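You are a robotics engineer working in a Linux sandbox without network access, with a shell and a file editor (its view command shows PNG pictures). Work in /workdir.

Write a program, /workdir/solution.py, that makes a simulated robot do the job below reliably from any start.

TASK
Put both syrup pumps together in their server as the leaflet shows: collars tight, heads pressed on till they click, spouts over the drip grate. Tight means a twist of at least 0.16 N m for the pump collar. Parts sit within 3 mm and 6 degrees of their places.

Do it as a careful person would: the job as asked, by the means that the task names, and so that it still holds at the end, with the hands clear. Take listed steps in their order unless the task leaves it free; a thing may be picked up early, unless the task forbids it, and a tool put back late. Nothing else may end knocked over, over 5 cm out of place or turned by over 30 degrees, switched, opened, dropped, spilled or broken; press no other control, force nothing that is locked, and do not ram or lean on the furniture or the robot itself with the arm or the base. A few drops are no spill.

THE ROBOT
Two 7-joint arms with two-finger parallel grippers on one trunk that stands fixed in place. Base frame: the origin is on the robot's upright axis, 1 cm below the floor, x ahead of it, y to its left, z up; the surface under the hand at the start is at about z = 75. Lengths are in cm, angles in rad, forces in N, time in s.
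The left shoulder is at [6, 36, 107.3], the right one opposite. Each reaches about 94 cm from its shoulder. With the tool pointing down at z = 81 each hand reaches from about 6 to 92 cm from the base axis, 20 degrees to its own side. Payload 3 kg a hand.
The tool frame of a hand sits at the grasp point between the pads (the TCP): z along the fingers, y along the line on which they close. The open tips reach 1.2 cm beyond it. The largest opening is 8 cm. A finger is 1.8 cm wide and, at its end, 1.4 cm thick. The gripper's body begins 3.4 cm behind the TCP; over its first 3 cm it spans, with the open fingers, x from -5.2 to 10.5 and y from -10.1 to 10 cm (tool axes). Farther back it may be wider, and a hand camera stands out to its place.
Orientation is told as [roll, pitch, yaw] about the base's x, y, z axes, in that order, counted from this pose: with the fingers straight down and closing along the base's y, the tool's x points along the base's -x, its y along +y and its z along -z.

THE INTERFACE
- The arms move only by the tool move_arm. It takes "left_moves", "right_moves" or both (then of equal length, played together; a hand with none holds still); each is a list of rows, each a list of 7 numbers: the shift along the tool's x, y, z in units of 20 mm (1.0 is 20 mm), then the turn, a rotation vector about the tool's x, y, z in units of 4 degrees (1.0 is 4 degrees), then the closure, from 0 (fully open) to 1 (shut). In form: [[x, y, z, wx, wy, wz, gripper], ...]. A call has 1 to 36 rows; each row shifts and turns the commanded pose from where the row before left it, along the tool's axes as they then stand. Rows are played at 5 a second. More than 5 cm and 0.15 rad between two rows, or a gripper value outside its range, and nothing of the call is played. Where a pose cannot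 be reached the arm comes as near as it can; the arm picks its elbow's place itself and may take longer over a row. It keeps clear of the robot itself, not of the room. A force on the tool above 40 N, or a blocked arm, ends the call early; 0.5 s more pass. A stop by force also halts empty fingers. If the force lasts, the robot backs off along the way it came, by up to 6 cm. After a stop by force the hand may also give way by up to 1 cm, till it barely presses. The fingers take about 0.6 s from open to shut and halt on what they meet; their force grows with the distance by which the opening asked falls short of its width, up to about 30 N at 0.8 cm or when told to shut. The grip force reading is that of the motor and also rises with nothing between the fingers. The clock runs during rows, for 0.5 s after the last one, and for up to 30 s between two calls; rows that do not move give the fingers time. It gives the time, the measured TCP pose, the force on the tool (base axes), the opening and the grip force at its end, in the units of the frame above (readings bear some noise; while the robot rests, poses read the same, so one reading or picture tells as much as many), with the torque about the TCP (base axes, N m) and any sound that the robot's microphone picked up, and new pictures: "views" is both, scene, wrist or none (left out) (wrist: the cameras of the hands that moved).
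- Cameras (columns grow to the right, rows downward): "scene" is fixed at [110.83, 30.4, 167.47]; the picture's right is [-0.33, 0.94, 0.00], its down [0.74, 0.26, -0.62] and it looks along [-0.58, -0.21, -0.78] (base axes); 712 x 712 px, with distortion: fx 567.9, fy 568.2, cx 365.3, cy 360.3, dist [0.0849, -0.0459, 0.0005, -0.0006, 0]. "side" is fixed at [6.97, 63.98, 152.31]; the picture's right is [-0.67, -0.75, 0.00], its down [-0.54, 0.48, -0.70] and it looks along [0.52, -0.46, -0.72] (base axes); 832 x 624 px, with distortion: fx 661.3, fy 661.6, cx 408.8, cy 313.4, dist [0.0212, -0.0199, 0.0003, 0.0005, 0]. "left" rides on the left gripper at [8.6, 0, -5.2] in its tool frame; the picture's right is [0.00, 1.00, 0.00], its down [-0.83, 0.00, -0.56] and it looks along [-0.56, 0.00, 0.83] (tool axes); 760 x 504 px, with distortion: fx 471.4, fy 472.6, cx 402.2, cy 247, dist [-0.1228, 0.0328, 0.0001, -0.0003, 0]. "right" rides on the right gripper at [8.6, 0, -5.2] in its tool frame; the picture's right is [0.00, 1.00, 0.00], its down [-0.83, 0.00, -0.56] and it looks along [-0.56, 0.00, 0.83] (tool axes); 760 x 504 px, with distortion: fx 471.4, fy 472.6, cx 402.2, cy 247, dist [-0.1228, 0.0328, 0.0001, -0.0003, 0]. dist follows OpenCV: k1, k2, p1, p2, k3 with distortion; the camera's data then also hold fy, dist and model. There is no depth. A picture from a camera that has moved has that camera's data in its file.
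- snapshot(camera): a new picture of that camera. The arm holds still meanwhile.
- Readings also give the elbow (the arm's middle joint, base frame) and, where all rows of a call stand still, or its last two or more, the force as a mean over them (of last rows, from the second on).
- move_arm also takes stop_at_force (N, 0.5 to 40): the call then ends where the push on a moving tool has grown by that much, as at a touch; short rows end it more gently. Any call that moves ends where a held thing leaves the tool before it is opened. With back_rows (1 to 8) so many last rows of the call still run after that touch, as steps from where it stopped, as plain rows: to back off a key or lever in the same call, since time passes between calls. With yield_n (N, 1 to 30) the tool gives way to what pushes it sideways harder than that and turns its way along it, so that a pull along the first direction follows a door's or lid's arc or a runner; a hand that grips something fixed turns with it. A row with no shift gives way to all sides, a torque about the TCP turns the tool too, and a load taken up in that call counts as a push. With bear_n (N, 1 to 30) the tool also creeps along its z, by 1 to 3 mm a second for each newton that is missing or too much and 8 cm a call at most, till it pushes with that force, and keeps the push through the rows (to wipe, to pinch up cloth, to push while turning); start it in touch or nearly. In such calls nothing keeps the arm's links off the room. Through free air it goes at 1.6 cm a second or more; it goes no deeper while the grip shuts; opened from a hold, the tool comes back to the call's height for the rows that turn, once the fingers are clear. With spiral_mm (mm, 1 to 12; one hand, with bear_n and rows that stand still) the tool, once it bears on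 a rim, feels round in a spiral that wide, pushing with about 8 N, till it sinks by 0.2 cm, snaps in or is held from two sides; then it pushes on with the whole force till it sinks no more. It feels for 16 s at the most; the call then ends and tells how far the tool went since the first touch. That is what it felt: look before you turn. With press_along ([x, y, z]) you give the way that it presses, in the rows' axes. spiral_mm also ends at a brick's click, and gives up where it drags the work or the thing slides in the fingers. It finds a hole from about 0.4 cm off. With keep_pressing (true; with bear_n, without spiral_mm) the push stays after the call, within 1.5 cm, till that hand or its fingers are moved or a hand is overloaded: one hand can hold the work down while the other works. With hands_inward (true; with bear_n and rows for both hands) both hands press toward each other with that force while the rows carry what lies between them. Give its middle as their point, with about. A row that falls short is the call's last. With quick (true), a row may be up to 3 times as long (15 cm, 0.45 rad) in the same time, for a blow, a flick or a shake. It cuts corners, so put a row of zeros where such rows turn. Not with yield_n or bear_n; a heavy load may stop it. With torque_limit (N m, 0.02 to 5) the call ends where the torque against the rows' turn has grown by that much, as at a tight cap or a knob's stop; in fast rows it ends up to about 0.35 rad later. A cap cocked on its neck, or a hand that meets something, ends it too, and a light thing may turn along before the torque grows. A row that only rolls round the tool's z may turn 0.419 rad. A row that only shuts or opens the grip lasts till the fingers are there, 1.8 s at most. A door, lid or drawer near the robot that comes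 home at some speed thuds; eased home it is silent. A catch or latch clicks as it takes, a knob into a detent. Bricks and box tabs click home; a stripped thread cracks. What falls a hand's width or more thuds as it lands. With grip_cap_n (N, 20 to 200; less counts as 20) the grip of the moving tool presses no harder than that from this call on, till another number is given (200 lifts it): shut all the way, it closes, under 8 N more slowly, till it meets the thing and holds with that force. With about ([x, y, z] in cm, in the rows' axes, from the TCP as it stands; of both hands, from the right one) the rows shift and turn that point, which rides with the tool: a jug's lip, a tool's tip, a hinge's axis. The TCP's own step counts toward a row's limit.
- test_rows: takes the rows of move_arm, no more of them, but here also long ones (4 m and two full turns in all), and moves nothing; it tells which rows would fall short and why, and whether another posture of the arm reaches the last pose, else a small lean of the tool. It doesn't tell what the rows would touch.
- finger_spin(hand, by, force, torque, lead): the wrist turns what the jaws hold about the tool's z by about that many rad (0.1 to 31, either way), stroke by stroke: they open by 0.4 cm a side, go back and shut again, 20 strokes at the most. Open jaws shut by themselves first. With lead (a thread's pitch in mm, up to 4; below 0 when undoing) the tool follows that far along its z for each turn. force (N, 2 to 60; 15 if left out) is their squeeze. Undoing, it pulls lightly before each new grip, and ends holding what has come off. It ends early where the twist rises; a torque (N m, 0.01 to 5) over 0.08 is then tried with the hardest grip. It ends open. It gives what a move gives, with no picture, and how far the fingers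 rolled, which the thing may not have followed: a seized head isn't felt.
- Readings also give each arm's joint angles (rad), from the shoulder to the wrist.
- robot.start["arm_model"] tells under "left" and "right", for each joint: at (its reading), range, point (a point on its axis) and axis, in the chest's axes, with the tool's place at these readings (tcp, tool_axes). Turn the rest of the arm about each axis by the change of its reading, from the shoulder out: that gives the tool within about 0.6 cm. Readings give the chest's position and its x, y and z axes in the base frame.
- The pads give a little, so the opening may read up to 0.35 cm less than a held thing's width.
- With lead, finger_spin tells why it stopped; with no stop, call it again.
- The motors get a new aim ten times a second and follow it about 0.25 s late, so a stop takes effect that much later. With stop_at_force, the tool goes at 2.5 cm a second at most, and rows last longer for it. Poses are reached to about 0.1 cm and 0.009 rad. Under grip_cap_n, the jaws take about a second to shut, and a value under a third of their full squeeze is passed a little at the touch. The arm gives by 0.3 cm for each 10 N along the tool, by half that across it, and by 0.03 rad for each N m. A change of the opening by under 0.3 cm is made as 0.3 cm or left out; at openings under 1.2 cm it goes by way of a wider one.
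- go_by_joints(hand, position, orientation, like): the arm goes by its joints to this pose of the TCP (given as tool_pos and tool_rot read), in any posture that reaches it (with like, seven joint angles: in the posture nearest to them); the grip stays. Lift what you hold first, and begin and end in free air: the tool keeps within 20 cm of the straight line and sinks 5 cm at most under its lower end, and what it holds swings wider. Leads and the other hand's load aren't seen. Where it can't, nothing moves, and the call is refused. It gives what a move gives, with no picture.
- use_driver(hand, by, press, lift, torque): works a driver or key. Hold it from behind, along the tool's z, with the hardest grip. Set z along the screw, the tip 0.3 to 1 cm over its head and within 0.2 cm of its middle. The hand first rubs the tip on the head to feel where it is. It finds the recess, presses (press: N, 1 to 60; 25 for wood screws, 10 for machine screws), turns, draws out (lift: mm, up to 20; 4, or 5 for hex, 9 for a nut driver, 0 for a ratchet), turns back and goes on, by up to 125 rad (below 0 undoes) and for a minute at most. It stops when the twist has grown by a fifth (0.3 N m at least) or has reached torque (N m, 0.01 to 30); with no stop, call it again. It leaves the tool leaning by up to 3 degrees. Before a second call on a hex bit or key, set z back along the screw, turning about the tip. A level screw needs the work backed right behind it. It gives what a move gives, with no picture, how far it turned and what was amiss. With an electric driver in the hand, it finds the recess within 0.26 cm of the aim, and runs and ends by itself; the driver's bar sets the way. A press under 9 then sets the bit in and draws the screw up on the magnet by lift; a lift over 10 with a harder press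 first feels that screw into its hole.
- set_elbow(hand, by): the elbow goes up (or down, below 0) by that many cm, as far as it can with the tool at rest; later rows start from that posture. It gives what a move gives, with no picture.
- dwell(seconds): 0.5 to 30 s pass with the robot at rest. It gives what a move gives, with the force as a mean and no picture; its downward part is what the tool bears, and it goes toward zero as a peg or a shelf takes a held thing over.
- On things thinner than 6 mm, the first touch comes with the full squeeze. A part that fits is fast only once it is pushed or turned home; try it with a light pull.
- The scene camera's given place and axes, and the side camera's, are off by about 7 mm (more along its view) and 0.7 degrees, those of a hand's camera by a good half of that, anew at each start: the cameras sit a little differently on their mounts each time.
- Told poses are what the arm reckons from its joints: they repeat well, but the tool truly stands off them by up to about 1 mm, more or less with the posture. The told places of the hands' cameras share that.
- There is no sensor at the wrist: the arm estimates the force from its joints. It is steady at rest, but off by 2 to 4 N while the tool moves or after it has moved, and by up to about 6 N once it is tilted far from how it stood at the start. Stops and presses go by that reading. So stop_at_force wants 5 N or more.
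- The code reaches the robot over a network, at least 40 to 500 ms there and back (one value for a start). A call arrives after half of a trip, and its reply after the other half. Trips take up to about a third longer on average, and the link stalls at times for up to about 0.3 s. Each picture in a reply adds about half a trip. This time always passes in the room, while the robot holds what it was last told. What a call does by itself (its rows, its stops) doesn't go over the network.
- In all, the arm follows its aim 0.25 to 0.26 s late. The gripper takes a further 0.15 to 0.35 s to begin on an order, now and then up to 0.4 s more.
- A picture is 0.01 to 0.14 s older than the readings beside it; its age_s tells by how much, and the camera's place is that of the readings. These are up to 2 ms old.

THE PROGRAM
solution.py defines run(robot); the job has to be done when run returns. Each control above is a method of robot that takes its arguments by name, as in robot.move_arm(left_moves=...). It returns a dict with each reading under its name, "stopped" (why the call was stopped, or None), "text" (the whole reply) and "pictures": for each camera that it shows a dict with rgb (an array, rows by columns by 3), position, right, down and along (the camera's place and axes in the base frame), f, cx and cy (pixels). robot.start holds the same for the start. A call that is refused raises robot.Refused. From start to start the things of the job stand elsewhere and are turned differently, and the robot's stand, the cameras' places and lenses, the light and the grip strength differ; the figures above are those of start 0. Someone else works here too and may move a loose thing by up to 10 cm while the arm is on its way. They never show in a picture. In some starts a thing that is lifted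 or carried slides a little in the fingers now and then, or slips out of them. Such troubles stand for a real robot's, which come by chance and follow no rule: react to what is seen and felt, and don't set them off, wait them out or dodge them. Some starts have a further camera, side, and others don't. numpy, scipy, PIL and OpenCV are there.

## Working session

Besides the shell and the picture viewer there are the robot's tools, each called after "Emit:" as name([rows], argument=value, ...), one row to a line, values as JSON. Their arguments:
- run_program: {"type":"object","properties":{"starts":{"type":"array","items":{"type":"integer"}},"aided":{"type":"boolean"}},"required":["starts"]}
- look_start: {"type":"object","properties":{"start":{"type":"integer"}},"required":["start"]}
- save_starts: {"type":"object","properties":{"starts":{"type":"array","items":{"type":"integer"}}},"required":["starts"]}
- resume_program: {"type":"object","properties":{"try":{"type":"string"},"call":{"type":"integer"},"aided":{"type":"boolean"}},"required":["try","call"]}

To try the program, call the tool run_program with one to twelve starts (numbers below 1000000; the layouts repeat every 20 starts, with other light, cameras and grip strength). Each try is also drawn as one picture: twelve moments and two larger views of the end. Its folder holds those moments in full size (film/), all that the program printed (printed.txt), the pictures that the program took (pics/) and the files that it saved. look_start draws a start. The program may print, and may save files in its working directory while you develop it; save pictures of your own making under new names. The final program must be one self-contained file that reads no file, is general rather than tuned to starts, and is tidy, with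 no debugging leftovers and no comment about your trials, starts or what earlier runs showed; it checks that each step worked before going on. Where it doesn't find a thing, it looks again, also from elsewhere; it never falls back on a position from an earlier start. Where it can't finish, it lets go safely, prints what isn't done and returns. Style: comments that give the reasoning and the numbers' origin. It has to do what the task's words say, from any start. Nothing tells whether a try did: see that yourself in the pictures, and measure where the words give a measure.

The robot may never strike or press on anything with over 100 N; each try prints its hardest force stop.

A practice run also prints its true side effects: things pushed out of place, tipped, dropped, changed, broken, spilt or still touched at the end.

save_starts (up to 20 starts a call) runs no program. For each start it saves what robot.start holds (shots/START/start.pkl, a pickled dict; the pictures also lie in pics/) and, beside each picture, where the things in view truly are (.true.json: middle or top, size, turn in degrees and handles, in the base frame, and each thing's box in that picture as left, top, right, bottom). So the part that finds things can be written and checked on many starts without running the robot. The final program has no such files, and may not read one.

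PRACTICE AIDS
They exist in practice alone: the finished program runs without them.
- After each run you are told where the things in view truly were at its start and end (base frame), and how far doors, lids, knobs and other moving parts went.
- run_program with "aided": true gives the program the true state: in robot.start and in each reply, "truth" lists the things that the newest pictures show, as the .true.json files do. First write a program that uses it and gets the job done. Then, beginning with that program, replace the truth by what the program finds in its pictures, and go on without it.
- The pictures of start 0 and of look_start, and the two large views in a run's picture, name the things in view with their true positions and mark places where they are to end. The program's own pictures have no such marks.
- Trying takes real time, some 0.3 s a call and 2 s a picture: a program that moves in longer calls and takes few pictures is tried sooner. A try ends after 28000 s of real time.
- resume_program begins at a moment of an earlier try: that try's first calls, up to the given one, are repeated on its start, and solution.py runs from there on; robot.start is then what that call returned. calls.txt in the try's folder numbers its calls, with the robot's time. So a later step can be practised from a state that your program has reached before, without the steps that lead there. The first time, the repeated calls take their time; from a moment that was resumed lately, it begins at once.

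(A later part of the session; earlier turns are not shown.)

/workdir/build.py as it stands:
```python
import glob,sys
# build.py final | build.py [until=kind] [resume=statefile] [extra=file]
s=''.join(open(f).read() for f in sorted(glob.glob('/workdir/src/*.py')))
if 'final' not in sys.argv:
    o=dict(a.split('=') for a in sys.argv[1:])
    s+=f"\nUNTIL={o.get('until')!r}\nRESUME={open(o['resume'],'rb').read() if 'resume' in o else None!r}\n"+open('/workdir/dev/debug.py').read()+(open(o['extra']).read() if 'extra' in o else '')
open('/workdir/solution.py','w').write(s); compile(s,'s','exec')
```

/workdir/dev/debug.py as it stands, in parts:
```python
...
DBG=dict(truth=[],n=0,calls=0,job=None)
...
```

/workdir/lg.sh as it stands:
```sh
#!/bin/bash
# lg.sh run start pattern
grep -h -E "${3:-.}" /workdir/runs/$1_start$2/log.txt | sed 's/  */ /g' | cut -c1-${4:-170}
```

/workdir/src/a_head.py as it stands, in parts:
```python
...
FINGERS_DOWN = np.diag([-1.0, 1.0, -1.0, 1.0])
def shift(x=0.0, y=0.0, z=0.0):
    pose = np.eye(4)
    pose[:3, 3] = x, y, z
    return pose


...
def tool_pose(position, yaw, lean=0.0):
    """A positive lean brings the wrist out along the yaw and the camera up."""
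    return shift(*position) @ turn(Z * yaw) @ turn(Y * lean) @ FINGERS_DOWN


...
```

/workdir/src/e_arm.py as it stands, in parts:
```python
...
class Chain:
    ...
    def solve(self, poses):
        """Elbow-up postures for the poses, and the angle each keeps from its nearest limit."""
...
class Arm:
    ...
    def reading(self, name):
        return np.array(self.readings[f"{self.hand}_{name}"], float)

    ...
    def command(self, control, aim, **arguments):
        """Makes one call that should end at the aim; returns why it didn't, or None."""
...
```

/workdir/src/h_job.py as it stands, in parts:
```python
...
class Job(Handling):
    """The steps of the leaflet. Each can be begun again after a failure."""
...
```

Emit:
run_program(starts=[22,23,24,29,32,33,34,35,36,37,38,39], aided=true)

```text
start 22: the program ran to its end; ended at 1493 s after 730 calls; force stops 0; side effects: none; picture: runs/031_start22/film.png
truly, at the start (base frame, cm): syrup server middle [49.6, 10.2, 78.6], turned 94.0 degrees; drip grate middle [28.2, 21.3, 73.9], turned -72.0 degrees; pump barrel middle [57.4, 31.2, 78.8], turned 84.0 degrees; valve ball middle [25.4, 5.7, 73.8], turned -14.0 degrees; pump spring middle [34.6, -10.1, 75.2], turned 36.0 degrees; pump plunger middle [30.7, -0.5, 77.4], turned -21.0 degrees; pump barrel middle [42.0, 48.4, 78.8], turned 134.0 degrees; valve ball middle [29.6, -21.1, 73.8], turned 7.0 degrees; pump spring middle [37.3, -15.6, 74.1], turned -74.0 degrees; pump plunger middle [33.1, 7.2, 77.4], turned -106.0 degrees; pump collar middle [43.6, 29.7, 74.1], turned 152.0 degrees; pump head middle [29.1, 35.8, 74.4], turned 89.0 degrees; pump collar middle [72.1, 45.7, 74.1], turned -28.0 degrees; pump head middle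 [26.1, 55.9, 74.4], turned 167.0 degrees; syrup pump leaflet middle [75.5, -15.9, 86.3], turned -88.0 degrees; drying board middle [51.1, -17.1, 74.0], turned -75.0 degrees
truly, at the end (base frame, cm): syrup server middle [49.6, 10.2, 78.6], turned 94.0 degrees; drip grate middle [55.4, 10.6, 74.8], turned 94.0 degrees; pump barrel middle [46.3, 4.4, 80.6], turned -87.0 degrees; valve ball middle [45.5, 15.6, 76.8], turned -9.0 degrees; pump spring middle [46.2, 4.3, 80.4], turned 39.0 degrees; pump plunger middle [45.5, 15.6, 87.1], turned -18.0 degrees; pump barrel middle [45.5, 15.6, 80.6], turned 93.0 degrees; valve ball middle [46.3, 4.4, 76.8], turned 9.0 degrees; pump spring middle [45.4, 15.5, 80.4], turned -72.0 degrees; pump plunger middle [46.3, 4.4, 87.1], turned -102.0 degrees; pump collar middle [45.5, 15.6, 85.7], turned 125.0 degrees; pump head middle [29.1, 35.8, 74.4], turned 89.0 degrees; pump collar middle [46.3, 4.4, 85.7], turned -26.0 degrees; pump head middle [26.1, 55.9, 74.4], turned 167.0 degrees; breakfast box right side middle [30.9, -75.3, 73.1], turned to 0.0 degrees (shut 90.0, open 0.0); breakfast box right front ear middle [30.9, -63.6, 73.1], turned to -0.0 degrees (shut 90.0, open 0.0)
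truly, parts that move: breakfast box left front ear turns from 90 (shut) to 0 (open) degrees: -0 at the start, -0 to -0 on the way, -0 at the end; breakfast box right side turns from 90 (shut) to 0 (open) degrees: 0 at the start, 0 to 0 on the way, 0 at the end; breakfast box right front ear turns from 90 (shut) to 0 (open) degrees: -0 at the start, -0 to -0 on the way, -0 at the end; breakfast box inner wall turns from 90 (shut) to 0 (open) degrees: 0 at the start, 0 to 0 on the way, 0 at the end
[59 p17] grate: the hand met something on its way to the grate
[64 p18] grate: the grate is not seen where it was
[95 p24] grate: the grate was put down to be taken anew
[182 p38] barrel: the board is not seen where it was
[661 p101] head: the arm fell short
[670 p102] head: the arm fell short
[679 p103] head: the arm fell short
[688 p104] head: the arm fell short
[697 p105] head: the arm fell short
[706 p106] head: the arm fell short
[715 p107] head: the arm fell short
[724 p108] head: the arm fell short
[724 p108] Stopped: the head could not be fitted. Not done: head, head.

start 23: the simulator could not run this start; take another

start 24: the simulator could not run this start; take another

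start 29: the program did not end by itself; ended at 70 s after 48 calls; force stops 0; side effects: none; picture: runs/031_start29/film.png
truly, at the start (base frame, cm): syrup server middle [61.4, 14.4, 79.4], turned -92.0 degrees; drip grate middle [43.8, 14.4, 74.7], turned -92.0 degrees; pump barrel middle [78.0, 41.2, 79.6], turned -87.0 degrees; valve ball middle [65.4, -20.9, 75.4], turned 35.0 degrees; pump spring middle [51.1, -11.0, 76.0], turned -34.0 degrees; pump plunger middle [65.9, -1.9, 78.2], turned -131.0 degrees; pump barrel middle [63.1, 54.0, 79.6], turned -89.0 degrees; valve ball middle [67.0, -9.9, 75.4], turned -90.0 degrees; pump spring middle [52.5, -2.4, 76.0], turned -88.0 degrees; pump plunger middle [46.1, -6.6, 78.2], turned 26.0 degrees; pump collar middle [68.8, 33.6, 74.9], turned 89.0 degrees; pump head middle [46.5, 35.5, 75.2], turned 122.0 degrees; pump collar middle [58.8, 36.9, 74.9], turned -81.0 degrees; pump head middle [51.2, 46.0, 75.2], turned 108.0 degrees; drying board middle [63.7, -14.3, 74.8], turned -87.0 degrees; syrup pump leaflet middle [92.9, -15.8, 87.1], turned -81.0 degrees
truly, at the end (base frame, cm): syrup server middle [61.4, 14.4, 79.4], turned -92.0 degrees; drip grate middle [43.8, 14.4, 74.7], turned -92.0 degrees; pump barrel middle [78.0, 41.2, 79.6], turned -87.0 degrees; valve ball middle [65.4, -20.9, 75.4], turned 35.0 degrees; pump spring middle [51.1, -11.0, 76.0], turned -34.0 degrees; pump plunger middle [65.9, -1.9, 78.2], turned -131.0 degrees; pump barrel middle [63.1, 54.0, 79.6], turned -89.0 degrees; valve ball middle [67.0, -9.9, 75.4], turned -90.0 degrees; pump spring middle [52.5, -2.4, 76.0], turned -88.0 degrees; pump plunger middle [46.1, -6.6, 78.2], turned 26.0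 degrees; pump collar middle [68.8, 33.6, 74.9], turned 89.0 degrees; pump head middle [46.5, 35.5, 75.2], turned 122.0 degrees; pump collar middle [58.8, 36.9, 74.9], turned -81.0 degrees; pump head middle [51.2, 46.0, 75.2], turned 108.0 degrees; drying board middle [63.7, -14.3, 74.8], turned -87.0 degrees
truly, parts that move: breakfast box right front ear turns from 90 (shut) to 0 (open) degrees: -0 at the start, -0 to -0 on the way, -0 at the end; breakfast box inner wall turns from 90 (shut) to 0 (open) degrees: 0 at the start, 0 to 0 on the way, 0 at the end

start 32: the program ran to its end; ended at 1379 s after 679 calls; force stops 0; side effects: none; picture: runs/031_start32/film.png
truly, at the start (base frame, cm): syrup server middle [52.7, 12.0, 80.4], turned -95.0 degrees; drip grate middle [34.7, 16.0, 75.7], turned -89.0 degrees; pump barrel middle [60.0, 33.9, 80.6], turned -86.0 degrees; valve ball middle [70.8, 5.9, 75.6], turned 118.0 degrees; pump spring middle [35.8, -12.4, 77.1], turned -119.0 degrees; pump plunger middle [56.8, -30.1, 79.2], turned 168.0 degrees; pump barrel middle [74.4, 45.0, 80.6], turned 138.0 degrees; valve ball middle [51.0, -26.7, 75.6], turned -73.0 degrees; pump spring middle [68.7, -12.6, 77.1], turned -66.0 degrees; pump plunger middle [72.9, 0.4, 79.2], turned 63.0 degrees; pump collar middle [69.3, 25.1, 75.9], turned -20.0 degrees; pump head middle [39.2, 34.0, 76.2], turned -152.0 degrees; pump collar middle [62.0, 51.1, 75.9], turned -168.0 degrees; pump head middle [37.7, 52.8, 76.2], turned -172.0 degrees; drying board middle [53.8, -14.8, 75.8], turned -90.0 degrees
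truly, at the end (base frame, cm): syrup server middle [52.7, 12.0, 80.4], turned -95.0 degrees; drip grate middle [46.8, 12.5, 76.6], turned -94.0 degrees; pump barrel middle [56.9, 17.2, 82.4], turned -95.0 degrees; valve ball middle [56.0, 6.1, 78.6], turned 121.0 degrees; pump spring middle [56.8, 17.1, 82.3], turned -124.0 degrees; pump plunger middle [56.0, 6.1, 88.9], turned -169.0 degrees; pump barrel middle [56.0, 6.1, 82.4], turned 174.0 degrees; valve ball middle [56.9, 17.1, 78.6], turned -65.0 degrees; pump spring middle [55.9, 6.0, 82.3], turned -42.0 degrees; pump plunger middle [56.9, 17.2, 88.9], turned 57.0 degrees; pump collar middle [56.0, 6.1, 87.6], turned -26.0 degrees; pump head middle [52.7, 17.5, 93.4], turned -96.0 degrees; pump collar middle [56.9, 17.2, 87.6], turned -173.0 degrees; pump head middle [51.8, 6.4, 93.5], turned -94.0 degrees; breakfast box right side middle [39.6, -75.1, 75.0], turned to 0.0 degrees (shut 90.0, open 0.0); breakfast box right front ear middle [39.6, -63.3, 75.0], turned to -0.0 degrees (shut 90.0, open 0.0)
truly, parts that move: breakfast box inner wall turns from 90 (shut) to 0 (open) degrees: 0 at the start, 0 to 0 on the way, 0 at the end; breakfast box right side turns from 90 (shut) to 0 (open) degrees: 0 at the start, 0 to 0 on the way, 0 at the end; breakfast box right front ear turns from 90 (shut) to 0 (open) degrees: -0 at the start, -0 to -0 on the way, -0 at the end; breakfast box wall top turns from 90 (shut) to 0 (open) degrees: -0 at the start, -0 to -0 on the way, -0 at the end
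[675 p96] Both pumps are put together.

start 33: the program ran to its end; ended at 1361 s after 701 calls; force stops 0; side effects: none; picture: runs/031_start33/film.png
truly, at the start (base frame, cm): syrup server middle [46.6, 10.2, 78.9], turned -90.0 degrees; drip grate middle [27.4, 8.8, 74.2], turned -88.0 degrees; pump barrel middle [67.3, 25.5, 79.1], turned 28.0 degrees; valve ball middle [61.6, -14.5, 74.1], turned -57.0 degrees; pump spring middle [34.6, -9.0, 75.6], turned -53.0 degrees; pump plunger middle [61.9, -22.2, 77.7], turned 76.0 degrees; pump barrel middle [50.2, 38.5, 79.1], turned -56.0 degrees; valve ball middle [28.4, -23.9, 74.1], turned 155.0 degrees; pump spring middle [62.1, 0.2, 75.6], turned -123.0 degrees; pump plunger middle [28.2, -9.1, 77.7], turned 112.0 degrees; pump collar middle [54.4, 49.9, 74.4], turned -95.0 degrees; pump head middle [27.4, 31.9, 74.7], turned 6.0 degrees; pump collar middle [38.9, 32.9, 74.4], turned 63.0 degrees; pump head middle [28.9, 44.3, 74.7], turned 112.0 degrees; syrup pump leaflet middle [78.9, -15.6, 86.6], turned -90.0 degrees; drying board middle [46.5, -20.4, 74.3], turned -88.0 degrees
truly, at the end (base frame, cm): syrup server middle [46.6, 10.2, 78.9], turned -90.0 degrees; drip grate middle [40.7, 10.1, 75.1], turned -90.0 degrees; pump barrel middle [50.4, 15.8, 80.9], turned -1.0 degrees; valve ball middle [50.4, 4.5, 77.2], turned 7.0 degrees; pump spring middle [50.3, 15.7, 80.8], turned -54.0 degrees; pump plunger middle [50.4, 15.8, 87.4], turned 102.0 degrees; pump barrel middle [50.3, 4.6, 80.9], turned -91.0 degrees; valve ball middle [50.5, 15.8, 77.2], turned 162.0 degrees; pump spring middle [50.2, 4.6, 80.8], turned -119.0 degrees; pump plunger middle [50.3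, 4.6, 87.4], turned 108.0 degrees; pump collar middle [50.3, 4.6, 86.1], turned -97.0 degrees; pump head middle [46.2, 15.8, 91.9], turned -90.0 degrees; pump collar middle [50.4, 15.8, 86.1], turned 61.0 degrees; pump head middle [46.1, 4.5, 91.9], turned -90.0 degrees; breakfast box right front ear middle [33.8, -69.3, 73.5], turned to -0.0 degrees (shut 90.0, open 0.0); breakfast box right side middle [34.2, -81.1, 73.5], turned to 0.0 degrees (shut 90.0, open 0.0)
truly, parts that move: breakfast box right front ear turns from 90 (shut) to 0 (open) degrees: -0 at the start, -0 to -0 on the way, -0 at the end; breakfast box right side turns from 90 (shut) to 0 (open) degrees: 0 at the start, 0 to 0 on the way, 0 at the end; breakfast box inner wall turns from 90 (shut) to 0 (open) degrees: 0 at the start, 0 to 0 on the way, 0 at the end
[58 p17] grate: the grate is not seen where it was
[697 p104] Both pumps are put together.

start 34: the program ran to its end; ended at 1427 s after 700 calls; force stops 0; side effects: none; picture: runs/031_start34/film.png
truly, at the start (base frame, cm): syrup server middle [54.6, 6.3, 78.8], turned -84.0 degrees; drip grate middle [38.2, 5.9, 74.1], turned -85.0 degrees; pump barrel middle [74.7, 33.7, 79.0], turned 161.0 degrees; valve ball middle [42.9, -13.1, 74.0], turned -13.0 degrees; pump spring middle [73.6, -7.3, 75.4], turned -4.0 degrees; pump plunger middle [70.7, -29.4, 77.6], turned -109.0 degrees; pump barrel middle [58.7, 45.3, 79.0], turned 26.0 degrees; valve ball middle [59.2, -32.4, 74.0], turned 13.0 degrees; pump spring middle [41.4, -8.5, 75.4], turned 147.0 degrees; pump plunger middle [69.7, 4.9, 77.6], turned -169.0 degrees; pump collar middle [42.4, 51.8, 74.3], turned -177.0 degrees; pump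 head middle [38.6, 27.9, 74.6], turned -43.0 degrees; pump collar middle [56.3, 34.9, 74.3], turned -84.0 degrees; pump head middle [41.5, 40.1, 74.6], turned 92.0 degrees; drying board middle [59.0, -19.4, 74.2], turned -85.0 degrees; syrup pump leaflet middle [88.2, -9.7, 86.5], turned -81.0 degrees
truly, at the end (base frame, cm): syrup server middle [54.6, 6.3, 78.8], turned -84.0 degrees; drip grate middle [48.8, 5.6, 75.0], turned -83.0 degrees; pump barrel middle [57.7, 12.3, 80.8], turned 95.0 degrees; valve ball middle [57.6, 12.2, 77.0], turned 4.0 degrees; pump spring middle [57.6, 12.2, 80.6], turned 0.0 degrees; pump plunger middle [57.7, 12.3, 87.3], turned -103.0 degrees; pump barrel middle [58.9, 1.1, 80.8], turned 5.0 degrees; valve ball middle [58.9, 1.1, 77.0], turned 68.0 degrees; pump spring middle [58.9, 1.1, 80.6], turned 155.0 degrees; pump plunger middle [58.9, 1.1, 87.3], turned -163.0 degrees; pump collar middle [58.9, 1.1, 85.9], turned 178.0 degrees; pump head middle [53.5, 11.8, 91.8], turned -84.0 degrees; pump collar middle [57.7, 12.3, 85.9], turned -81.0 degrees; pump head middle [54.7, 0.7, 91.8], turned -84.0 degrees
truly, parts that move: breakfast box right front ear turns from 90 (shut) to 0 (open) degrees: -0 at the start, -0 to -0 on the way, -0 at the end; breakfast box wall top turns from 90 (shut) to 0 (open) degrees: -0 at the start, -0 to -0 on the way, -0 at the end
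[128 p30] barrel: the barrel is not seen where it was
[230 p51] spring: the plunger is not seen where it was
[500 p85] collar: the collar is no longer between the fingers
[696 p111] Both pumps are put together.

start 35: the program ran to its end; ended at 1369 s after 704 calls; force stops 0; side effects: none; picture: runs/031_start35/film.png
truly, at the start (base frame, cm): syrup server middle [58.7, 4.1, 78.7], turned -111.0 degrees; drip grate middle [35.3, 0.0, 74.0], turned -89.0 degrees; pump barrel middle [49.6, 40.4, 78.9], turned -8.0 degrees; valve ball middle [31.4, -31.9, 73.9], turned 161.0 degrees; pump spring middle [48.5, -11.6, 74.2], turned 175.0 degrees; pump plunger middle [59.8, -16.1, 78.3], turned -65.0 degrees; pump barrel middle [70.0, 25.4, 78.9], turned -79.0 degrees; valve ball middle [66.4, -14.0, 73.9], turned -127.0 degrees; pump spring middle [61.4, -35.8, 74.2], turned -172.0 degrees; pump plunger middle [37.9, -15.1, 77.5], turned 29.0 degrees; pump collar middle [52.0, 29.4, 74.2], turned 25.0 degrees; pump head middle [39.8, 29.0, 74.5], turned 74.0 degrees; pump collar middle [60.1, 30.5, 74.2], turned 166.0 degrees; pump head middle [48.8, 49.8, 74.5], turned 85.0 degrees; drying board middle [52.1, -23.2, 74.1], turned -92.0 degrees; syrup pump leaflet middle [83.1, -22.9, 86.4], turned -98.0 degrees
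truly, at the end (base frame, cm): syrup server middle [58.7, 4.1, 78.7], turned -111.0 degrees; drip grate middle [53.3, 6.3, 74.9], turned 69.0 degrees; pump barrel middle [60.2, -2.5, 80.7], turned -22.0 degrees; valve ball middle [64.3, 8.1, 77.0], turned 159.0 degrees; pump spring middle [60.2, -2.5, 80.6], turned 68.0 degrees; pump plunger middle [64.2, 8.0, 87.2], turned -71.0 degrees; pump barrel middle [64.2, 8.0, 80.7], turned -112.0 degrees; pump plunger middle [60.1, -2.5, 87.2], turned 22.0 degrees; pump collar middle [60.2, -2.5, 85.9], turned 18.0 degrees; pump head middle [60.3, 9.5, 91.8], turned -111.0 degrees; pump collar middle [64.2, 8.0, 85.9], turned 158.0 degrees; pump head middle [56.2, -0.9, 91.8], turned -111.0 degrees; breakfast box right front ear middle [34.9, -70.0, 73.3], turned to -0.0 degrees (shut 90.0, open 0.0); breakfast box right side middle [34.0, -81.7, 73.3], turned to 0.0 degrees (shut 90.0, open 0.0)
truly, parts that move: breakfast box right front ear turns from 90 (shut) to 0 (open) degrees: -0 at the start, -0 to -0 on the way, -0 at the end; breakfast box inner wall turns from 90 (shut) to 0 (open) degrees: 0 at the start, 0 to 0 on the way, 0 at the end; breakfast box right side turns from 90 (shut) to 0 (open) degrees: 0 at the start, 0 to 0 on the way, 0 at the end
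[652 p93] head: the head is no longer between the fingers
[700 p104] Both pumps are put together.

start 36: the program ran to its end; ended at 1078 s after 526 calls; force stops 0; side effects: none; picture: runs/031_start36/film.png
truly, at the start (base frame, cm): syrup server middle [53.3, -0.7, 79.6], turned -91.0 degrees; drip grate middle [33.6, -12.2, 74.9], turned 92.0 degrees; pump barrel middle [75.9, 8.7, 79.8], turned 10.0 degrees; valve ball middle [59.3, -25.9, 75.6], turned 9.0 degrees; pump spring middle [67.6, 0.0, 76.2], turned 22.0 degrees; pump plunger middle [53.1, -16.2, 78.4], turned 171.0 degrees; pump barrel middle [81.4, 23.3, 79.8], turned -174.0 degrees; valve ball middle [40.8, -30.6, 74.8], turned 37.0 degrees; pump spring middle [47.1, -45.0, 76.2], turned -54.0 degrees; pump plunger middle [44.8, -15.8, 78.4], turned -20.0 degrees; pump collar middle [51.7, 19.1, 75.1], turned 144.0 degrees; pump head middle [41.4, 23.7, 75.3], turned 49.0 degrees; pump collar middle [39.3, 40.4, 75.1], turned 144.0 degrees; pump head middle [60.1, 33.0, 75.3], turned 100.0 degrees; drying board middle [54.3, -29.6, 75.0], turned -98.0 degrees; syrup pump leaflet middle [81.8, -23.4, 87.2], turned -88.0 degrees
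truly, at the end (base frame, cm): syrup server middle [53.3, -0.6, 79.6], turned -91.0 degrees; drip grate middle [47.5, -0.5, 75.8], turned 89.0 degrees; pump barrel middle [57.1, 4.8, 81.6], turned -1.0 degrees; valve ball middle [56.9, -6.3, 77.8], turned 8.0 degrees; pump spring middle [56.8, -6.3, 81.4], turned 20.0 degrees; pump plunger middle [56.8, -6.3, 88.1], turned 168.0 degrees; pump barrel middle [56.8, -6.3, 81.6], turned 179.0 degrees; valve ball middle [57.0, 4.8, 77.8], turned 97.0 degrees; pump spring middle [57.1, 4.8, 81.4], turned -55.0 degrees; pump plunger middle [57.1, 4.8, 88.1], turned -20.0 degrees; pump collar middle [51.7, 19.1, 75.1], turned 144.0 degrees; pump head middle [41.4, 23.7, 75.3], turned 49.0 degrees; pump collar middle [39.3, 40.4, 75.1], turned 144.0 degrees; pump head middle [60.1, 33.0, 75.3], turned 100.0 degrees; breakfast box right front ear middle [33.1, -76.4, 74.1], turned to -0.0 degrees (shut 90.0, open 0.0); applesauce cup middle [38.6, -59.2, 75.7], turned -95.0 degrees
truly, parts that move: breakfast box right front ear turns from 90 (shut) to 0 (open) degrees: -0 at the start, -0 to -0 on the way, -0 at the end
[129 p28] barrel: the barrel is not seen where it was
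[393 p75] collar: the grate is not seen where it was
[412 p80] collar: the grate is not seen where it was
[430 p85] collar: the grate is not seen where it was
[448 p90] collar: the grate is not seen where it was
[466 p95] collar: the grate is not seen where it was
[484 p100] collar: the grate is not seen where it was
[502 p105] collar: the grate is not seen where it was
[520 p110] collar: the grate is not seen where it was
[520 p110] Stopped: the collar could not be fitted. Not done: collar, collar, head, head.

start 37: the simulator could not run this start; take another

start 38: the simulator could not run this start; take another

start 39: the program ran to its end; ended at 1403 s after 703 calls; force stops 0; side effects: sy head1 is still touched; picture: runs/031_start39/film.png
truly, at the start (base frame, cm): syrup server middle [53.4, 11.4, 80.6], turned 175.0 degrees; drip grate middle [34.9, 6.6, 75.9], turned 93.0 degrees; pump barrel middle [64.4, 30.3, 80.8], turned -80.0 degrees; valve ball middle [35.0, -6.8, 75.8], turned -104.0 degrees; pump spring middle [36.8, -18.8, 77.2], turned -138.0 degrees; pump plunger middle [63.8, -4.1, 79.4], turned -82.0 degrees; pump barrel middle [43.2, 51.6, 80.8], turned 4.0 degrees; valve ball middle [42.3, -7.1, 75.8], turned 89.0 degrees; pump spring middle [48.9, -7.6, 77.2], turned -111.0 degrees; pump plunger middle [49.1, -18.6, 80.2], turned 107.0 degrees; pump collar middle [65.6, 48.7, 76.1], turned -159.0 degrees; pump head middle [32.6, 28.2, 76.3], turned 47.0 degrees; pump collar middle [53.0, 34.2, 76.1], turned -75.0 degrees; pump head middle [31.4, 44.3, 76.3], turned 169.0 degrees; drying board middle [51.5, -21.0, 76.0], turned -89.0 degrees; syrup pump leaflet middle [81.5, -11.5, 88.2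], turned -88.0 degrees
truly, at the end (base frame, cm): syrup server middle [53.4, 11.4, 80.6], turned 175.0 degrees; drip grate middle [54.0, 17.2, 76.8], turned -5.0 degrees; pump barrel middle [58.7, 7.2, 82.6], turned -96.0 degrees; valve ball middle [58.6, 7.1, 78.8], turned -94.0 degrees; pump spring middle [58.7, 7.3, 82.4], turned -145.0 degrees; pump plunger middle [47.5, 8.1, 89.1], turned -89.0 degrees; pump barrel middle [47.5, 8.2, 82.6], turned -6.0 degrees; valve ball middle [47.5, 8.2, 78.8], turned 74.0 degrees; pump spring middle [47.5, 8.2, 82.4], turned -119.0 degrees; pump plunger middle [58.7, 7.2, 89.1], turned 102.0 degrees; pump collar middle [58.7, 7.2, 87.7], turned -165.0 degrees; pump head middle [59.1, 11.3, 93.6], turned 174.0 degrees; pump collar middle [47.5, 8.2, 87.7], turned -82.0 degrees; pump head middle [31.3, 44.2, 89.2], turned 169.0 degrees
truly, parts that move: breakfast box inner wall turns from 90 (shut) to 0 (open) degrees: 0 at the start, 0 to 0 on the way, 0 at the end; breakfast box wall top turns from 90 (shut) to 0 (open) degrees: -0 at the start, -0 to -0 on the way, -0 at the end; breakfast box right front ear turns from 90 (shut) to 0 (open) degrees: -0 at the start, -0 to -0 on the way, -0 at the end; breakfast box right side turns from 90 (shut) to 0 (open) degrees: 0 at the start, 0 to 0 on the way, 0 at the end; breakfast box left front ear turns from 90 (shut) to 0 (open) degrees: -0 at the start, -0 to -0 on the way, -0 at the end
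[155 p34] barrel: the barrel is not seen where it was
[172 p39] barrel: the server is not seen where it was
[668 p103] head: the arm fell short
[675 p104] head: the arm fell short
[683 p105] head: the arm fell short
[697 p107] head: the arm fell short
[698 p107] head: the arm fell short
[699 p107] head: the arm fell short
[700 p107] head: the arm fell short
[701 p107] head: the arm fell short
[701 p107] Stopped: the head could not be fitted. Not done: head.
[702 p107] The right hand is not clear: the arm fell short.
```

```bash
cd /workdir; ls runs | grep 031; ls runs/031_start29 runs/031_start23 2>&1 | tr '\n' ' '; tail -3 runs/031_start29/calls.txt runs/031_start29/printed.txt | cut -c1-200; free -m; df -h /workdir | tail -1; cat /sys/fs/cgroup/memory.events /sys/fs/cgroup/memory.peak /sys/fs/cgroup/memory.max 2>&1; dmesg 2>/dev/null | tail -5 | cut -c1-200; ./lg.sh 031 22 . 250 | grep -A14 '===== head'; ./lg.sh 031 39 . 250 | grep -A34 '===== head (5'
```

```text
031_start22
031_start23
031_start24
031_start29
031_start32
031_start33
031_start34
031_start35
031_start36
031_start37
031_start38
031_start39
runs/031_start23: p002.pkl p003.pkl p004.pkl p005.pkl p006.pkl p007.pkl p008.pkl p009.pkl p010.pkl p011.pkl p012.pkl p013.pkl p014.pkl p015.pkl pics printed.txt solution.py  runs/031_start29: calls.txt film film.png p002.pkl p003.pkl p004.pkl p005.pkl p006.pkl p007.pkl p008.pkl p009.pkl p010.pkl p011.pkl p012.pkl p013.pkl p014.pkl p015.pkl pics printed.txt solution.py                total        used        free      shared  buff/cache   available
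Mem:            3984         379        3130          13         705        3605
Swap:              0           0           0
/dev/vda        252G  6.3G   75G   8% /
cat: /sys/fs/cgroup/memory.events: No such file or directory
cat: /sys/fs/cgroup/memory.peak: No such file or directory
cat: /sys/fs/cgroup/memory.max: No such file or directory
[653 p100] ===== head (-5.6, 3.7) 1281.1
[653 p100] pick head right [24.78 35.88 72.93] lean 0.2 
[658 p101] . r J z 22.9 off [ 4.05 -9.58 -1.06] F [ 1.8 -2.3 -1.9] gap 4.74 the robot refused (it found no way there; nothing moved) 
[661 p101] . r z 20.31 off [-0.01 -0.02 12.35] F [ 1.3 -1.7 -0.2] gap 4.74 the arm fell short [ 0.57 1.43 1.53 1.15 -1.24 1.55 -1.4 ]
[661 p101] ! head: the arm fell short
[661 p101] pick head right [24.86 35.94 72.93] lean 0.2 
[667 p102] . r J z 22.89 off [ 4.15 -9.56 -1.07] F [ 2.1 -1.3 0.5] gap 4.74 the robot refused (it found no way there; nothing moved) 
[670 p102] . r z 19.54 off [-0.02 0.05 11.58] F [ 3.1 -1.6 0.9] gap 4.74 the arm fell short [ 0.6 1.66 1.82 1.14 -1.56 1.72 -1.38]
[670 p102] ! head: the arm fell short
[670 p102] pick head right [24.86 35.94 72.93] lean 0.2 
[676 p103] . r J z 22.87 off [ 4.19 -9.55 -1.09] F [ 0. -1.5 0.6] gap 4.74 the robot refused (it found no way there; nothing moved) 
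[679 p103] . r z 19.52 off [ 0.02 0.02 11.56] F [ 1.5 0.3 -0.7] gap 4.74 the arm fell short [ 0.6 1.66 1.83 1.13 -1.56 1.73 -1.38]
[679 p103] ! head: the arm fell short
[679 p103] pick head right [24.87 35.96 72.93] lean 0.2 
[685 p104] . r J z 22.85 off [ 4.16 -9.56 -1.11] F [ 1.8 0.1 -1.1] gap 4.74 the robot refused (it found no way there; nothing moved) 
[660 p102] ===== head (5.6, 3.7) 1302.8
[660 p102] pick head right [30.58 40.27 74.86] lean 0.2 
[665 p103] . r J z 29.5 off [ 0.79 -9.83 5.55] F [-0.8 0.1 1.4] gap 4.66 the robot refused (it found no way there; nothing moved) 
[668 p103] . r z 24.24 off [ 0.06 -0.4 0.29] F [-0.3 -0.2 1.8] gap 4.66 the arm fell short [ 0.67 1.25 1.36 1.03 -1.33 1.44 -2.2 ]
[668 p103] ! head: the arm fell short
[668 p103] pick head right [30.59 40.26 74.86] lean 0.2 
[675 p104] . r z 17.34 off [0.05 0. 9.39] F [0.1 1. 1.2] gap 4.66 the arm fell short [ 0.62 1.5 1.55 1.02 -1.44 1.4 -0.28]
[675 p104] ! head: the arm fell short
[675 p104] pick head right [30.64 40.35 74.86] lean 0.2 
[683 p105] . r z 16.95 off [ 0.01 -0.04 9. ] F [-0.4 0.8 1.3] gap 4.66 the arm fell short [ 0.62 1.5 1.55 1.02 -1.45 1.4 -0.28]
[683 p105] ! head: the arm fell short
[683 p105] pick head right [30.63 40.32 74.86] lean 0.2 
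[695 p107] . r stop7 z 1.99 off [-0. 0.06 0.04] F [-0.9 0.8 2.1] gap 4.66 
[696 p107] . r grip200 z 2.03 off [0.03 0.08 0.08] F [-1.1 0. 4.5] gap 3.34 
[696 p107] picked head [-0.02 0.1 0.05] a0.2 t1/0 33.3
[697 p107] . r z 14.92 off [ -0.03 -0.02 -11.03] F [-0.9 0.4 0.6] gap 3.34 the arm fell short [ 0.61 1.46 1.42 1.05 -1.34 1.3 -0.28]
[697 p107] ! head: the arm fell short
[697 p107] put_down head
[698 p107] . r z 14.92 off [ 0. 0.01 -10. ] F [-0.8 0.5 0.3] gap 3.34 the arm fell short [ 0.61 1.46 1.42 1.05 -1.34 1.3 -0.28]
[698 p107] ! head: the arm fell short
[698 p107] put_down head
[699 p107] . r z 14.92 off [ 0. 0. -10.] F [-0.8 0.5 0.4] gap 3.34 the arm fell short [ 0.61 1.46 1.42 1.05 -1.34 1.3 -0.28]
[699 p107] ! head: the arm fell short
[699 p107] put_down head
[700 p107] . r z 14.92 off [ 0. 0. -10.] F [-0.7 0.6 0.4] gap 3.34 the arm fell short [ 0.61 1.46 1.42 1.05 -1.34 1.3 -0.28]
[700 p107] ! head: the arm fell short
[700 p107] put_down head
[701 p107] . r z 14.92 off [ 0. 0. -10.] F [-0.7 0.5 0.5] gap 3.34 the arm fell short [ 0.61 1.46 1.42 1.05 -1.34 1.3 -0.28]
[701 p107] ! head: the arm fell short
[701 p107] ! Stopped: the head could not be fitted. Not done: head.
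[701 p107] put_down head
[702 p107] . r z 14.92 off [ 0.01 0. -10. ] F [-0.9 0.5 0.5] gap 3.34 the arm fell short [ 0.61 1.46 1.42 1.05 -1.34 1.3 -0.28]
[702 p107] ! The right hand is not clear: the arm fell short.tail: option used in invalid context -- 3
```

```bash
cd /workdir && tail -n 3 runs/031_start29/calls.txt | cut -c1-200; cat runs/031_start29/printed.txt runs/031_start23/printed.txt | cut -c1-200; ls -l --time-style=full-iso runs/031_start*/p015.pkl runs/031_start*/printed.txt | awk '{print $7,$9}' | cut -c1-8,19- ; sed -n '653,662p' runs/031_start22/calls.txt | cut -c1-260; ls runs/031_start39/film | head -20 | tr '\n' ' '; cat t3.py
```

```text
46 68.3 s go_by_joints
47 69.7 s dwell
48 69.9 s snapshot
06:21:11 runs/031_start22/p015.pkl
07:00:08 runs/031_start22/printed.txt
06:20:45 runs/031_start23/p015.pkl
06:19:50 runs/031_start23/printed.txt
06:20:50 runs/031_start24/p015.pkl
06:19:57 runs/031_start24/printed.txt
06:20:51 runs/031_start29/p015.pkl
06:19:56 runs/031_start29/printed.txt
06:21:34 runs/031_start32/p015.pkl
07:02:38 runs/031_start32/printed.txt
06:21:11 runs/031_start33/p015.pkl
07:01:51 runs/031_start33/printed.txt
06:21:32 runs/031_start34/p015.pkl
07:00:20 runs/031_start34/printed.txt
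06:21:08 runs/031_start35/p015.pkl
07:00:37 runs/031_start35/printed.txt
06:21:31 runs/031_start36/p015.pkl
06:48:10 runs/031_start36/printed.txt
06:20:54 runs/031_start37/p015.pkl
06:19:55 runs/031_start37/printed.txt
06:21:03 runs/031_start38/p015.pkl
06:20:11 runs/031_start38/printed.txt
06:21:35 runs/031_start39/p015.pkl
07:02:24 runs/031_start39/printed.txt
653 1284.0 s go_by_joints
654 1286.0 s move_arm
655 1287.4 s dwell
656 1287.7 s snapshot
657 1296.5 s move_arm
658 1301.1 s move_arm
659 1303.5 s move_arm
660 1305.2 s move_arm
661 1309.1 s go_by_joints
662 1310.3 s move_arm
00_0s.png 01_38s.png 02_91s.png 03_131s.png 04_223s.png 05_312s.png 06_481s.png 07_664s.png 08_826s.png 09_971s.png 10_1206s.png 11_1403s.png from lib import *
import sys,time
for s in map(int,sys.argv[1:]):
    d=load(s); cams,V=views_of(d); V=[v for v in V if v.tag=='survey']; t0=time.time(); T=truth_of(V)
    sc=Scene(); sc.calibrate(V)
    print(s,f'{time.time()-t0:.0f}s table',round(sc.table-[float(t.position[2]) for t in T if t.kind=='server'][0],2),'missing',[k for k,n in COUNTS.items() if len(sc.all(k))<(1 if k=='leaflet' else n)],'wrong',[(t.kind,t.position) for t in sc.things if t.kind not in('leaflet','floor') and (norm(err(t,T)[0][:2])>1 or abs(err(t,T)[1])>20)],[t.position[:2].round() for t in sc.all('leaflet')])
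    pickle.dump(dict(table=sc.table,border=sc.corner,things=[(t.kind,t.pose) for t in sc.things],cams={h:(c.error,c.table_colour) for h,c in cams.items()}),open(f'data/sv{s}.pkl','wb'))
```

View /workdir/runs/031_start39/film.png

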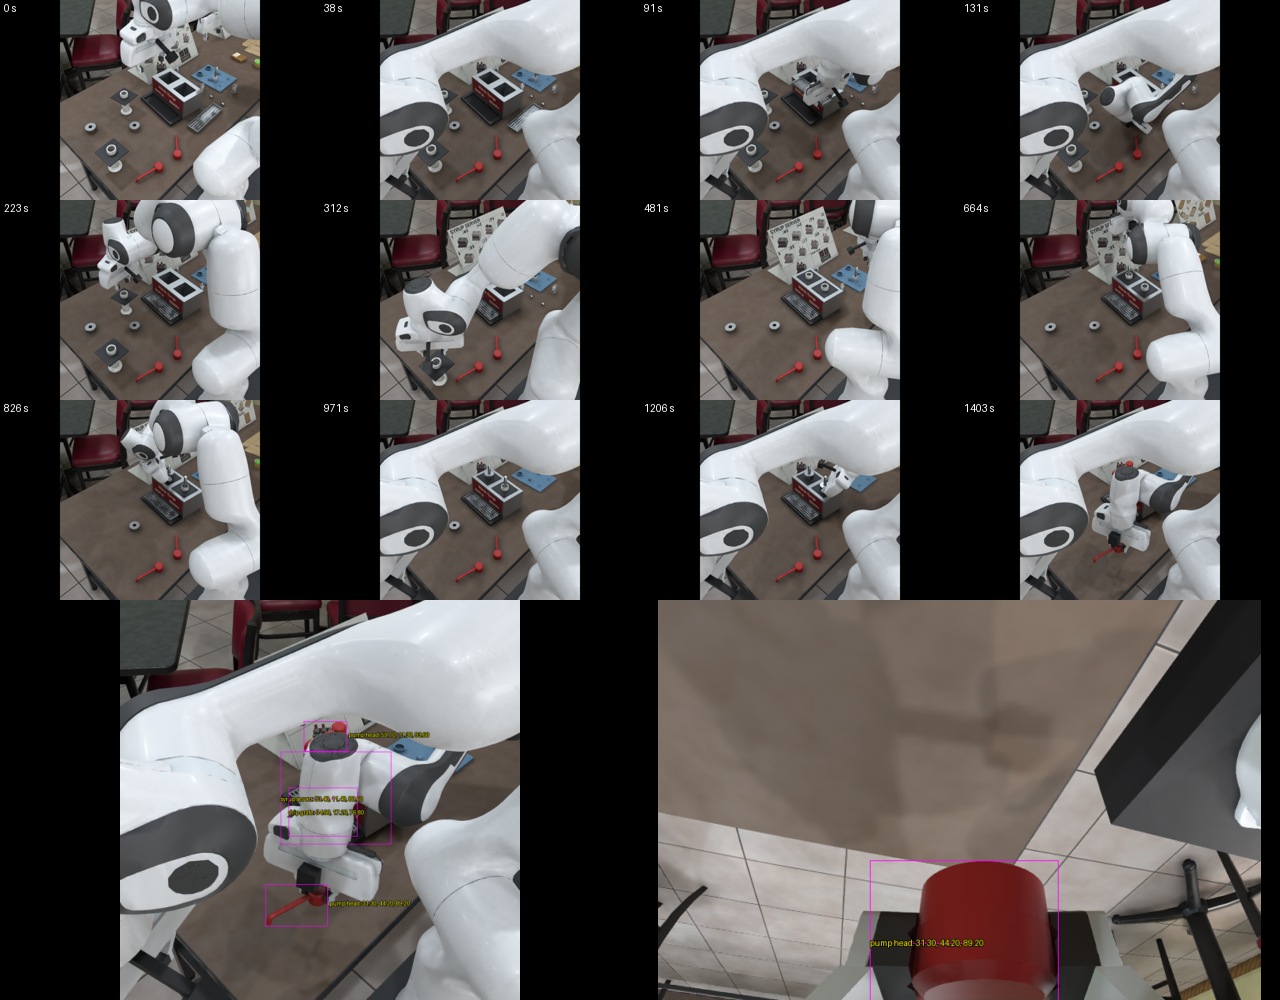

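Emit:
run_program(starts=[39], aided=true)

```text
start 39: the program ran to its end; ended at 141 s after 71 calls; force stops 0; side effects: none; picture: runs/032_start39/film.png
truly, at the start (base frame, cm): syrup server middle [53.4, 11.4, 80.6], turned 175.0 degrees; drip grate middle [34.9, 6.6, 75.9], turned 93.0 degrees; pump barrel middle [64.4, 30.3, 80.8], turned -80.0 degrees; valve ball middle [35.0, -6.8, 75.8], turned -104.0 degrees; pump spring middle [36.8, -18.8, 77.2], turned -138.0 degrees; pump plunger middle [63.8, -4.1, 79.4], turned -82.0 degrees; pump barrel middle [43.2, 51.6, 80.8], turned 4.0 degrees; valve ball middle [42.3, -7.1, 75.8], turned 89.0 degrees; pump spring middle [48.9, -7.6, 77.2], turned -111.0 degrees; pump plunger middle [49.1, -18.6, 80.2], turned 107.0 degrees; pump collar middle [65.6, 48.7, 76.1], turned -159.0 degrees; pump head middle [32.6, 28.2, 76.3], turned 47.0 degrees; pump collar middle [53.0, 34.2, 76.1], turned -75.0 degrees; pump head middle [31.4, 44.3, 76.3], turned 169.0 degrees; drying board middle [51.5, -21.0, 76.0], turned -89.0 degrees; syrup pump leaflet middle [81.5, -11.5, 88.2], turned -88.0 degrees
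truly, at the end (base frame, cm): syrup server middle [53.4, 11.4, 80.6], turned 175.0 degrees; drip grate middle [34.9, 6.6, 75.9], turned 93.0 degrees; pump barrel middle [64.4, 30.3, 80.8], turned -80.0 degrees; valve ball middle [35.0, -6.8, 75.8], turned -104.0 degrees; pump spring middle [36.8, -18.8, 77.2], turned -138.0 degrees; pump plunger middle [63.8, -4.1, 79.4], turned -82.0 degrees; pump barrel middle [43.2, 51.6, 80.8], turned 4.0 degrees; valve ball middle [42.3, -7.1, 75.8], turned 89.0 degrees; pump spring middle [48.9, -7.6, 77.2], turned -111.0 degrees; pump plunger middle [49.1, -18.6, 80.2], turned 107.0 degrees; pump collar middle [65.6, 48.7, 76.1], turned -159.0 degrees; pump head middle [32.6, 28.2, 76.3], turned 47.0 degrees; pump collar middle [53.0, 34.2, 76.1], turned -75.0 degrees; pump head middle [31.4, 44.3, 76.3], turned 169.0 degrees; drying board middle [51.5, -21.0, 76.0], turned -89.0 degrees; syrup pump leaflet middle [81.5, -11.5, 88.2], turned -88.0 degrees
0.    0.   -0.  ]
[28 p1]   (30, 30, 110) None [-0.    0.   -0.   -0.01  0.    0.01 -0.  ]
[30 p1]   (22, 0, 103) None [-0. -0.  0.  0. -0. -0.  0.]
[32 p1] park (-8, 76, 112) (None, array([-1.91, -0.41,  0.  ,  2.37, -0.  ,  1.18, -0.81])) [  7.11  31.01 139.5 ]
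[34 p1]   (25, 36, 100) the robot refused (it found no way there; nothing moved) [-0.48 -0.32  0.04  0.3  -0.02  0.01 -0.44]
[34 p1]    right hand would fall short: row 1 (row 1: the arm would meet the other arm; short by 7.2 cm and 0.0 rad; no clear posture reaches the last pose from here)
[36 p1]   (30.6, 40.3, 103) the robot refused (it found no way there; nothing moved) [-1.14 -0.57  0.97  1.14 -0.48 -0.32 -0.12]
[36 p1]    right hand would fall short: row 1 (row 1: the arm is stretched; short by 2.4 cm and 0.0 rad; no clear posture reaches the last pose from here)
[38 p1]   (30, 50, 103) the robot refused (it found no way there; nothing moved) [-0.47 -0.74  0.04  1.03 -0.02 -0.26 -0.43]
[38 p1]    right hand would fall short: row 1 (row 1: the arm is stretched; short by 17.0 cm and 0.0 rad; no clear posture reaches the last pose from here)
[40 p1]   (25, 20, 103) None [ 0.01  0.   -0.01  0.   -0.   -0.    0.  ]
[42 p1]   (30, 30, 110) None [-0.01  0.    0.01 -0.   -0.    0.    0.  ]
[44 p1]   (22, 0, 103) None [-0. -0.  0.  0.  0. -0. -0.]
[46 p1] park (6, 90, 116) (None, array([-1.57, -0.07,  0.  ,  1.92, -0.  ,  1.29, -0.77])) [  5.99  42.   139.4 ]
[48 p1]   (25, 36, 100) the robot refused (it found no way there; nothing moved) [-0.48 -0.32  0.03  0.3  -0.01  0.01 -0.45]
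[48 p1]    right hand would fall short: row 1 (row 1: the arm would meet the other arm; short by 8.6 cm and 0.0 rad; no clear posture reaches the last pose from here)
[50 p1]   (30.6, 40.3, 103) the robot refused (it found no way there; nothing moved) [-1.15 -0.57  0.98  1.15 -0.49 -0.32 -0.12]
[50 p1]    right hand would fall short: row 1 (row 1: the arm is stretched; short by 2.4 cm and 0.0 rad; no clear posture reaches the last pose from here)
[52 p1]   (30, 50, 103) the robot refused (it found no way there; nothing moved) [-0.47 -0.74  0.04  1.03 -0.01 -0.26 -0.43]
[52 p1]    right hand would fall short: row 1 (row 1: the arm is stretched; short by 16.9 cm and 0.0 rad; no clear posture reaches the last pose from here)
[54 p1]   (25, 20, 103) None [ 0.  0. -0. -0.  0.  0. -0.]
[56 p1]   (30, 30, 110) None [ 0.   -0.   -0.01  0.    0.   -0.   -0.01]
[58 p1]   (22, 0, 103) None [-0.01  0.    0.01  0.    0.01 -0.   -0.01]
```

```bash
cd /workdir && cat > dev/x7.py <<'E'
def run(robot):
    job=Job(robot); DBG['job']=job; rng=np.random.default_rng(int(robot.start['left_tool_pos'][0]*100)); out=[]
    def to(arm,p):
        q=arm.chain.solve(p[None])[0][0]; a=Rotation.from_matrix((p@FINGERS_DOWN)[:3,:3]).as_euler('xyz')
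        return arm.command(robot.go_by_joints,p,hand=arm.hand,like=q.tolist(),position=p[:3,3].tolist(),orientation=a.tolist()),q
    for A,B in (job.arms[::-1],job.arms):
        to(B,tool_pose((50,30*B.side,112),0)); to(B,tool_pose((22,72*B.side,112),.4*B.side)); n=0
        while n<(110 if A.side<0 else 50):
            y=rng.uniform(-3.2,3.2); l=rng.choice([0,.2,-.2,.4,-.4,.6,.8]); p=tool_pose((rng.uniform(22,60),rng.uniform(10,52)*B.side,rng.uniform(99,112)),y,l); q,sl=A.chain.solve(p[None])
            if sl[0]<.03 or (q[0,3]>1.2 and p[0,3]>33): continue
            h=shift(*((50,12*B.side,108)-p[:3,3])*.5)@p
            if A.chain.solve(h[None])[1][0]<.05: continue
            t0,q0=to(A,h)
            if t0: to(A,tool_pose((50,0,110),0)); t0,q0=to(A,h)
            t,q=to(A,p); n+=1; out.append((A.hand,p,q,t0,t,A.reading('joint angles')))
    pickle.dump(out,open('reach.pkl','wb'))
E
python3 build.py extra=dev/x7.py
```

```text
(no output)
```

Emit:
run_program(starts=[22], aided=true)

```text
start 22: the program ran to its end; ended at 813 s after 326 calls; force stops 0; side effects: none; picture: runs/033_start22/film.png
truly, at the start (base frame, cm): syrup server middle [49.6, 10.2, 78.6], turned 94.0 degrees; drip grate middle [28.2, 21.3, 73.9], turned -72.0 degrees; pump barrel middle [57.4, 31.2, 78.8], turned 84.0 degrees; valve ball middle [25.4, 5.7, 73.8], turned -14.0 degrees; pump spring middle [34.6, -10.1, 75.2], turned 36.0 degrees; pump plunger middle [30.7, -0.5, 77.4], turned -21.0 degrees; pump barrel middle [42.0, 48.4, 78.8], turned 134.0 degrees; valve ball middle [29.6, -21.1, 73.8], turned 7.0 degrees; pump spring middle [37.3, -15.6, 74.1], turned -74.0 degrees; pump plunger middle [33.1, 7.2, 77.4], turned -106.0 degrees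; pump collar middle [43.6, 29.7, 74.1], turned 152.0 degrees; pump head middle [29.1, 35.8, 74.4], turned 89.0 degrees; pump collar middle [72.1, 45.7, 74.1], turned -28.0 degrees; pump head middle [26.1, 55.9, 74.4], turned 167.0 degrees; syrup pump leaflet middle [75.5, -15.9, 86.3], turned -88.0 degrees; drying board middle [51.1, -17.1, 74.0], turned -75.0 degrees
truly, at the end (base frame, cm): syrup server middle [49.6, 10.2, 78.6], turned 94.0 degrees; drip grate middle [28.2, 21.3, 73.9], turned -72.0 degrees; pump barrel middle [57.4, 31.2, 78.8], turned 84.0 degrees; valve ball middle [25.4, 5.7, 73.8], turned -14.0 degrees; pump spring middle [34.6, -10.1, 75.2], turned 36.0 degrees; pump plunger middle [30.7, -0.5, 77.4], turned -21.0 degrees; pump barrel middle [42.0, 48.4, 78.8], turned 134.0 degrees; valve ball middle [29.6, -21.1, 73.8], turned 7.0 degrees; pump spring middle [37.3, -15.6, 74.1], turned -74.0 degrees; pump plunger middle [33.1, 7.2, 77.4], turned -106.0 degrees; pump collar middle [43.6, 29.7, 74.1], turned 152.0 degrees; pump head middle [29.1, 35.8, 74.4], turned 89.0 degrees; pump collar middle [72.1, 45.7, 74.1], turned -28.0 degrees; pump head middle [26.1, 55.9, 74.4], turned 167.0 degrees; applesauce cup middle [35.0, -46.0, 74.7], turned -90.0 degrees; wrapped waffle middle [47.5, -45.0, 74.1], turned -6.0 degrees
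truly, parts that move: breakfast box right side turns from 90 (shut) to 0 (open) degrees: 0 at the start, 0 to 0 on the way, 0 at the end; breakfast box right front ear turns from 90 (shut) to 0 (open) degrees: -0 at the start, -0 to -0 on the way, -0 at the end
```

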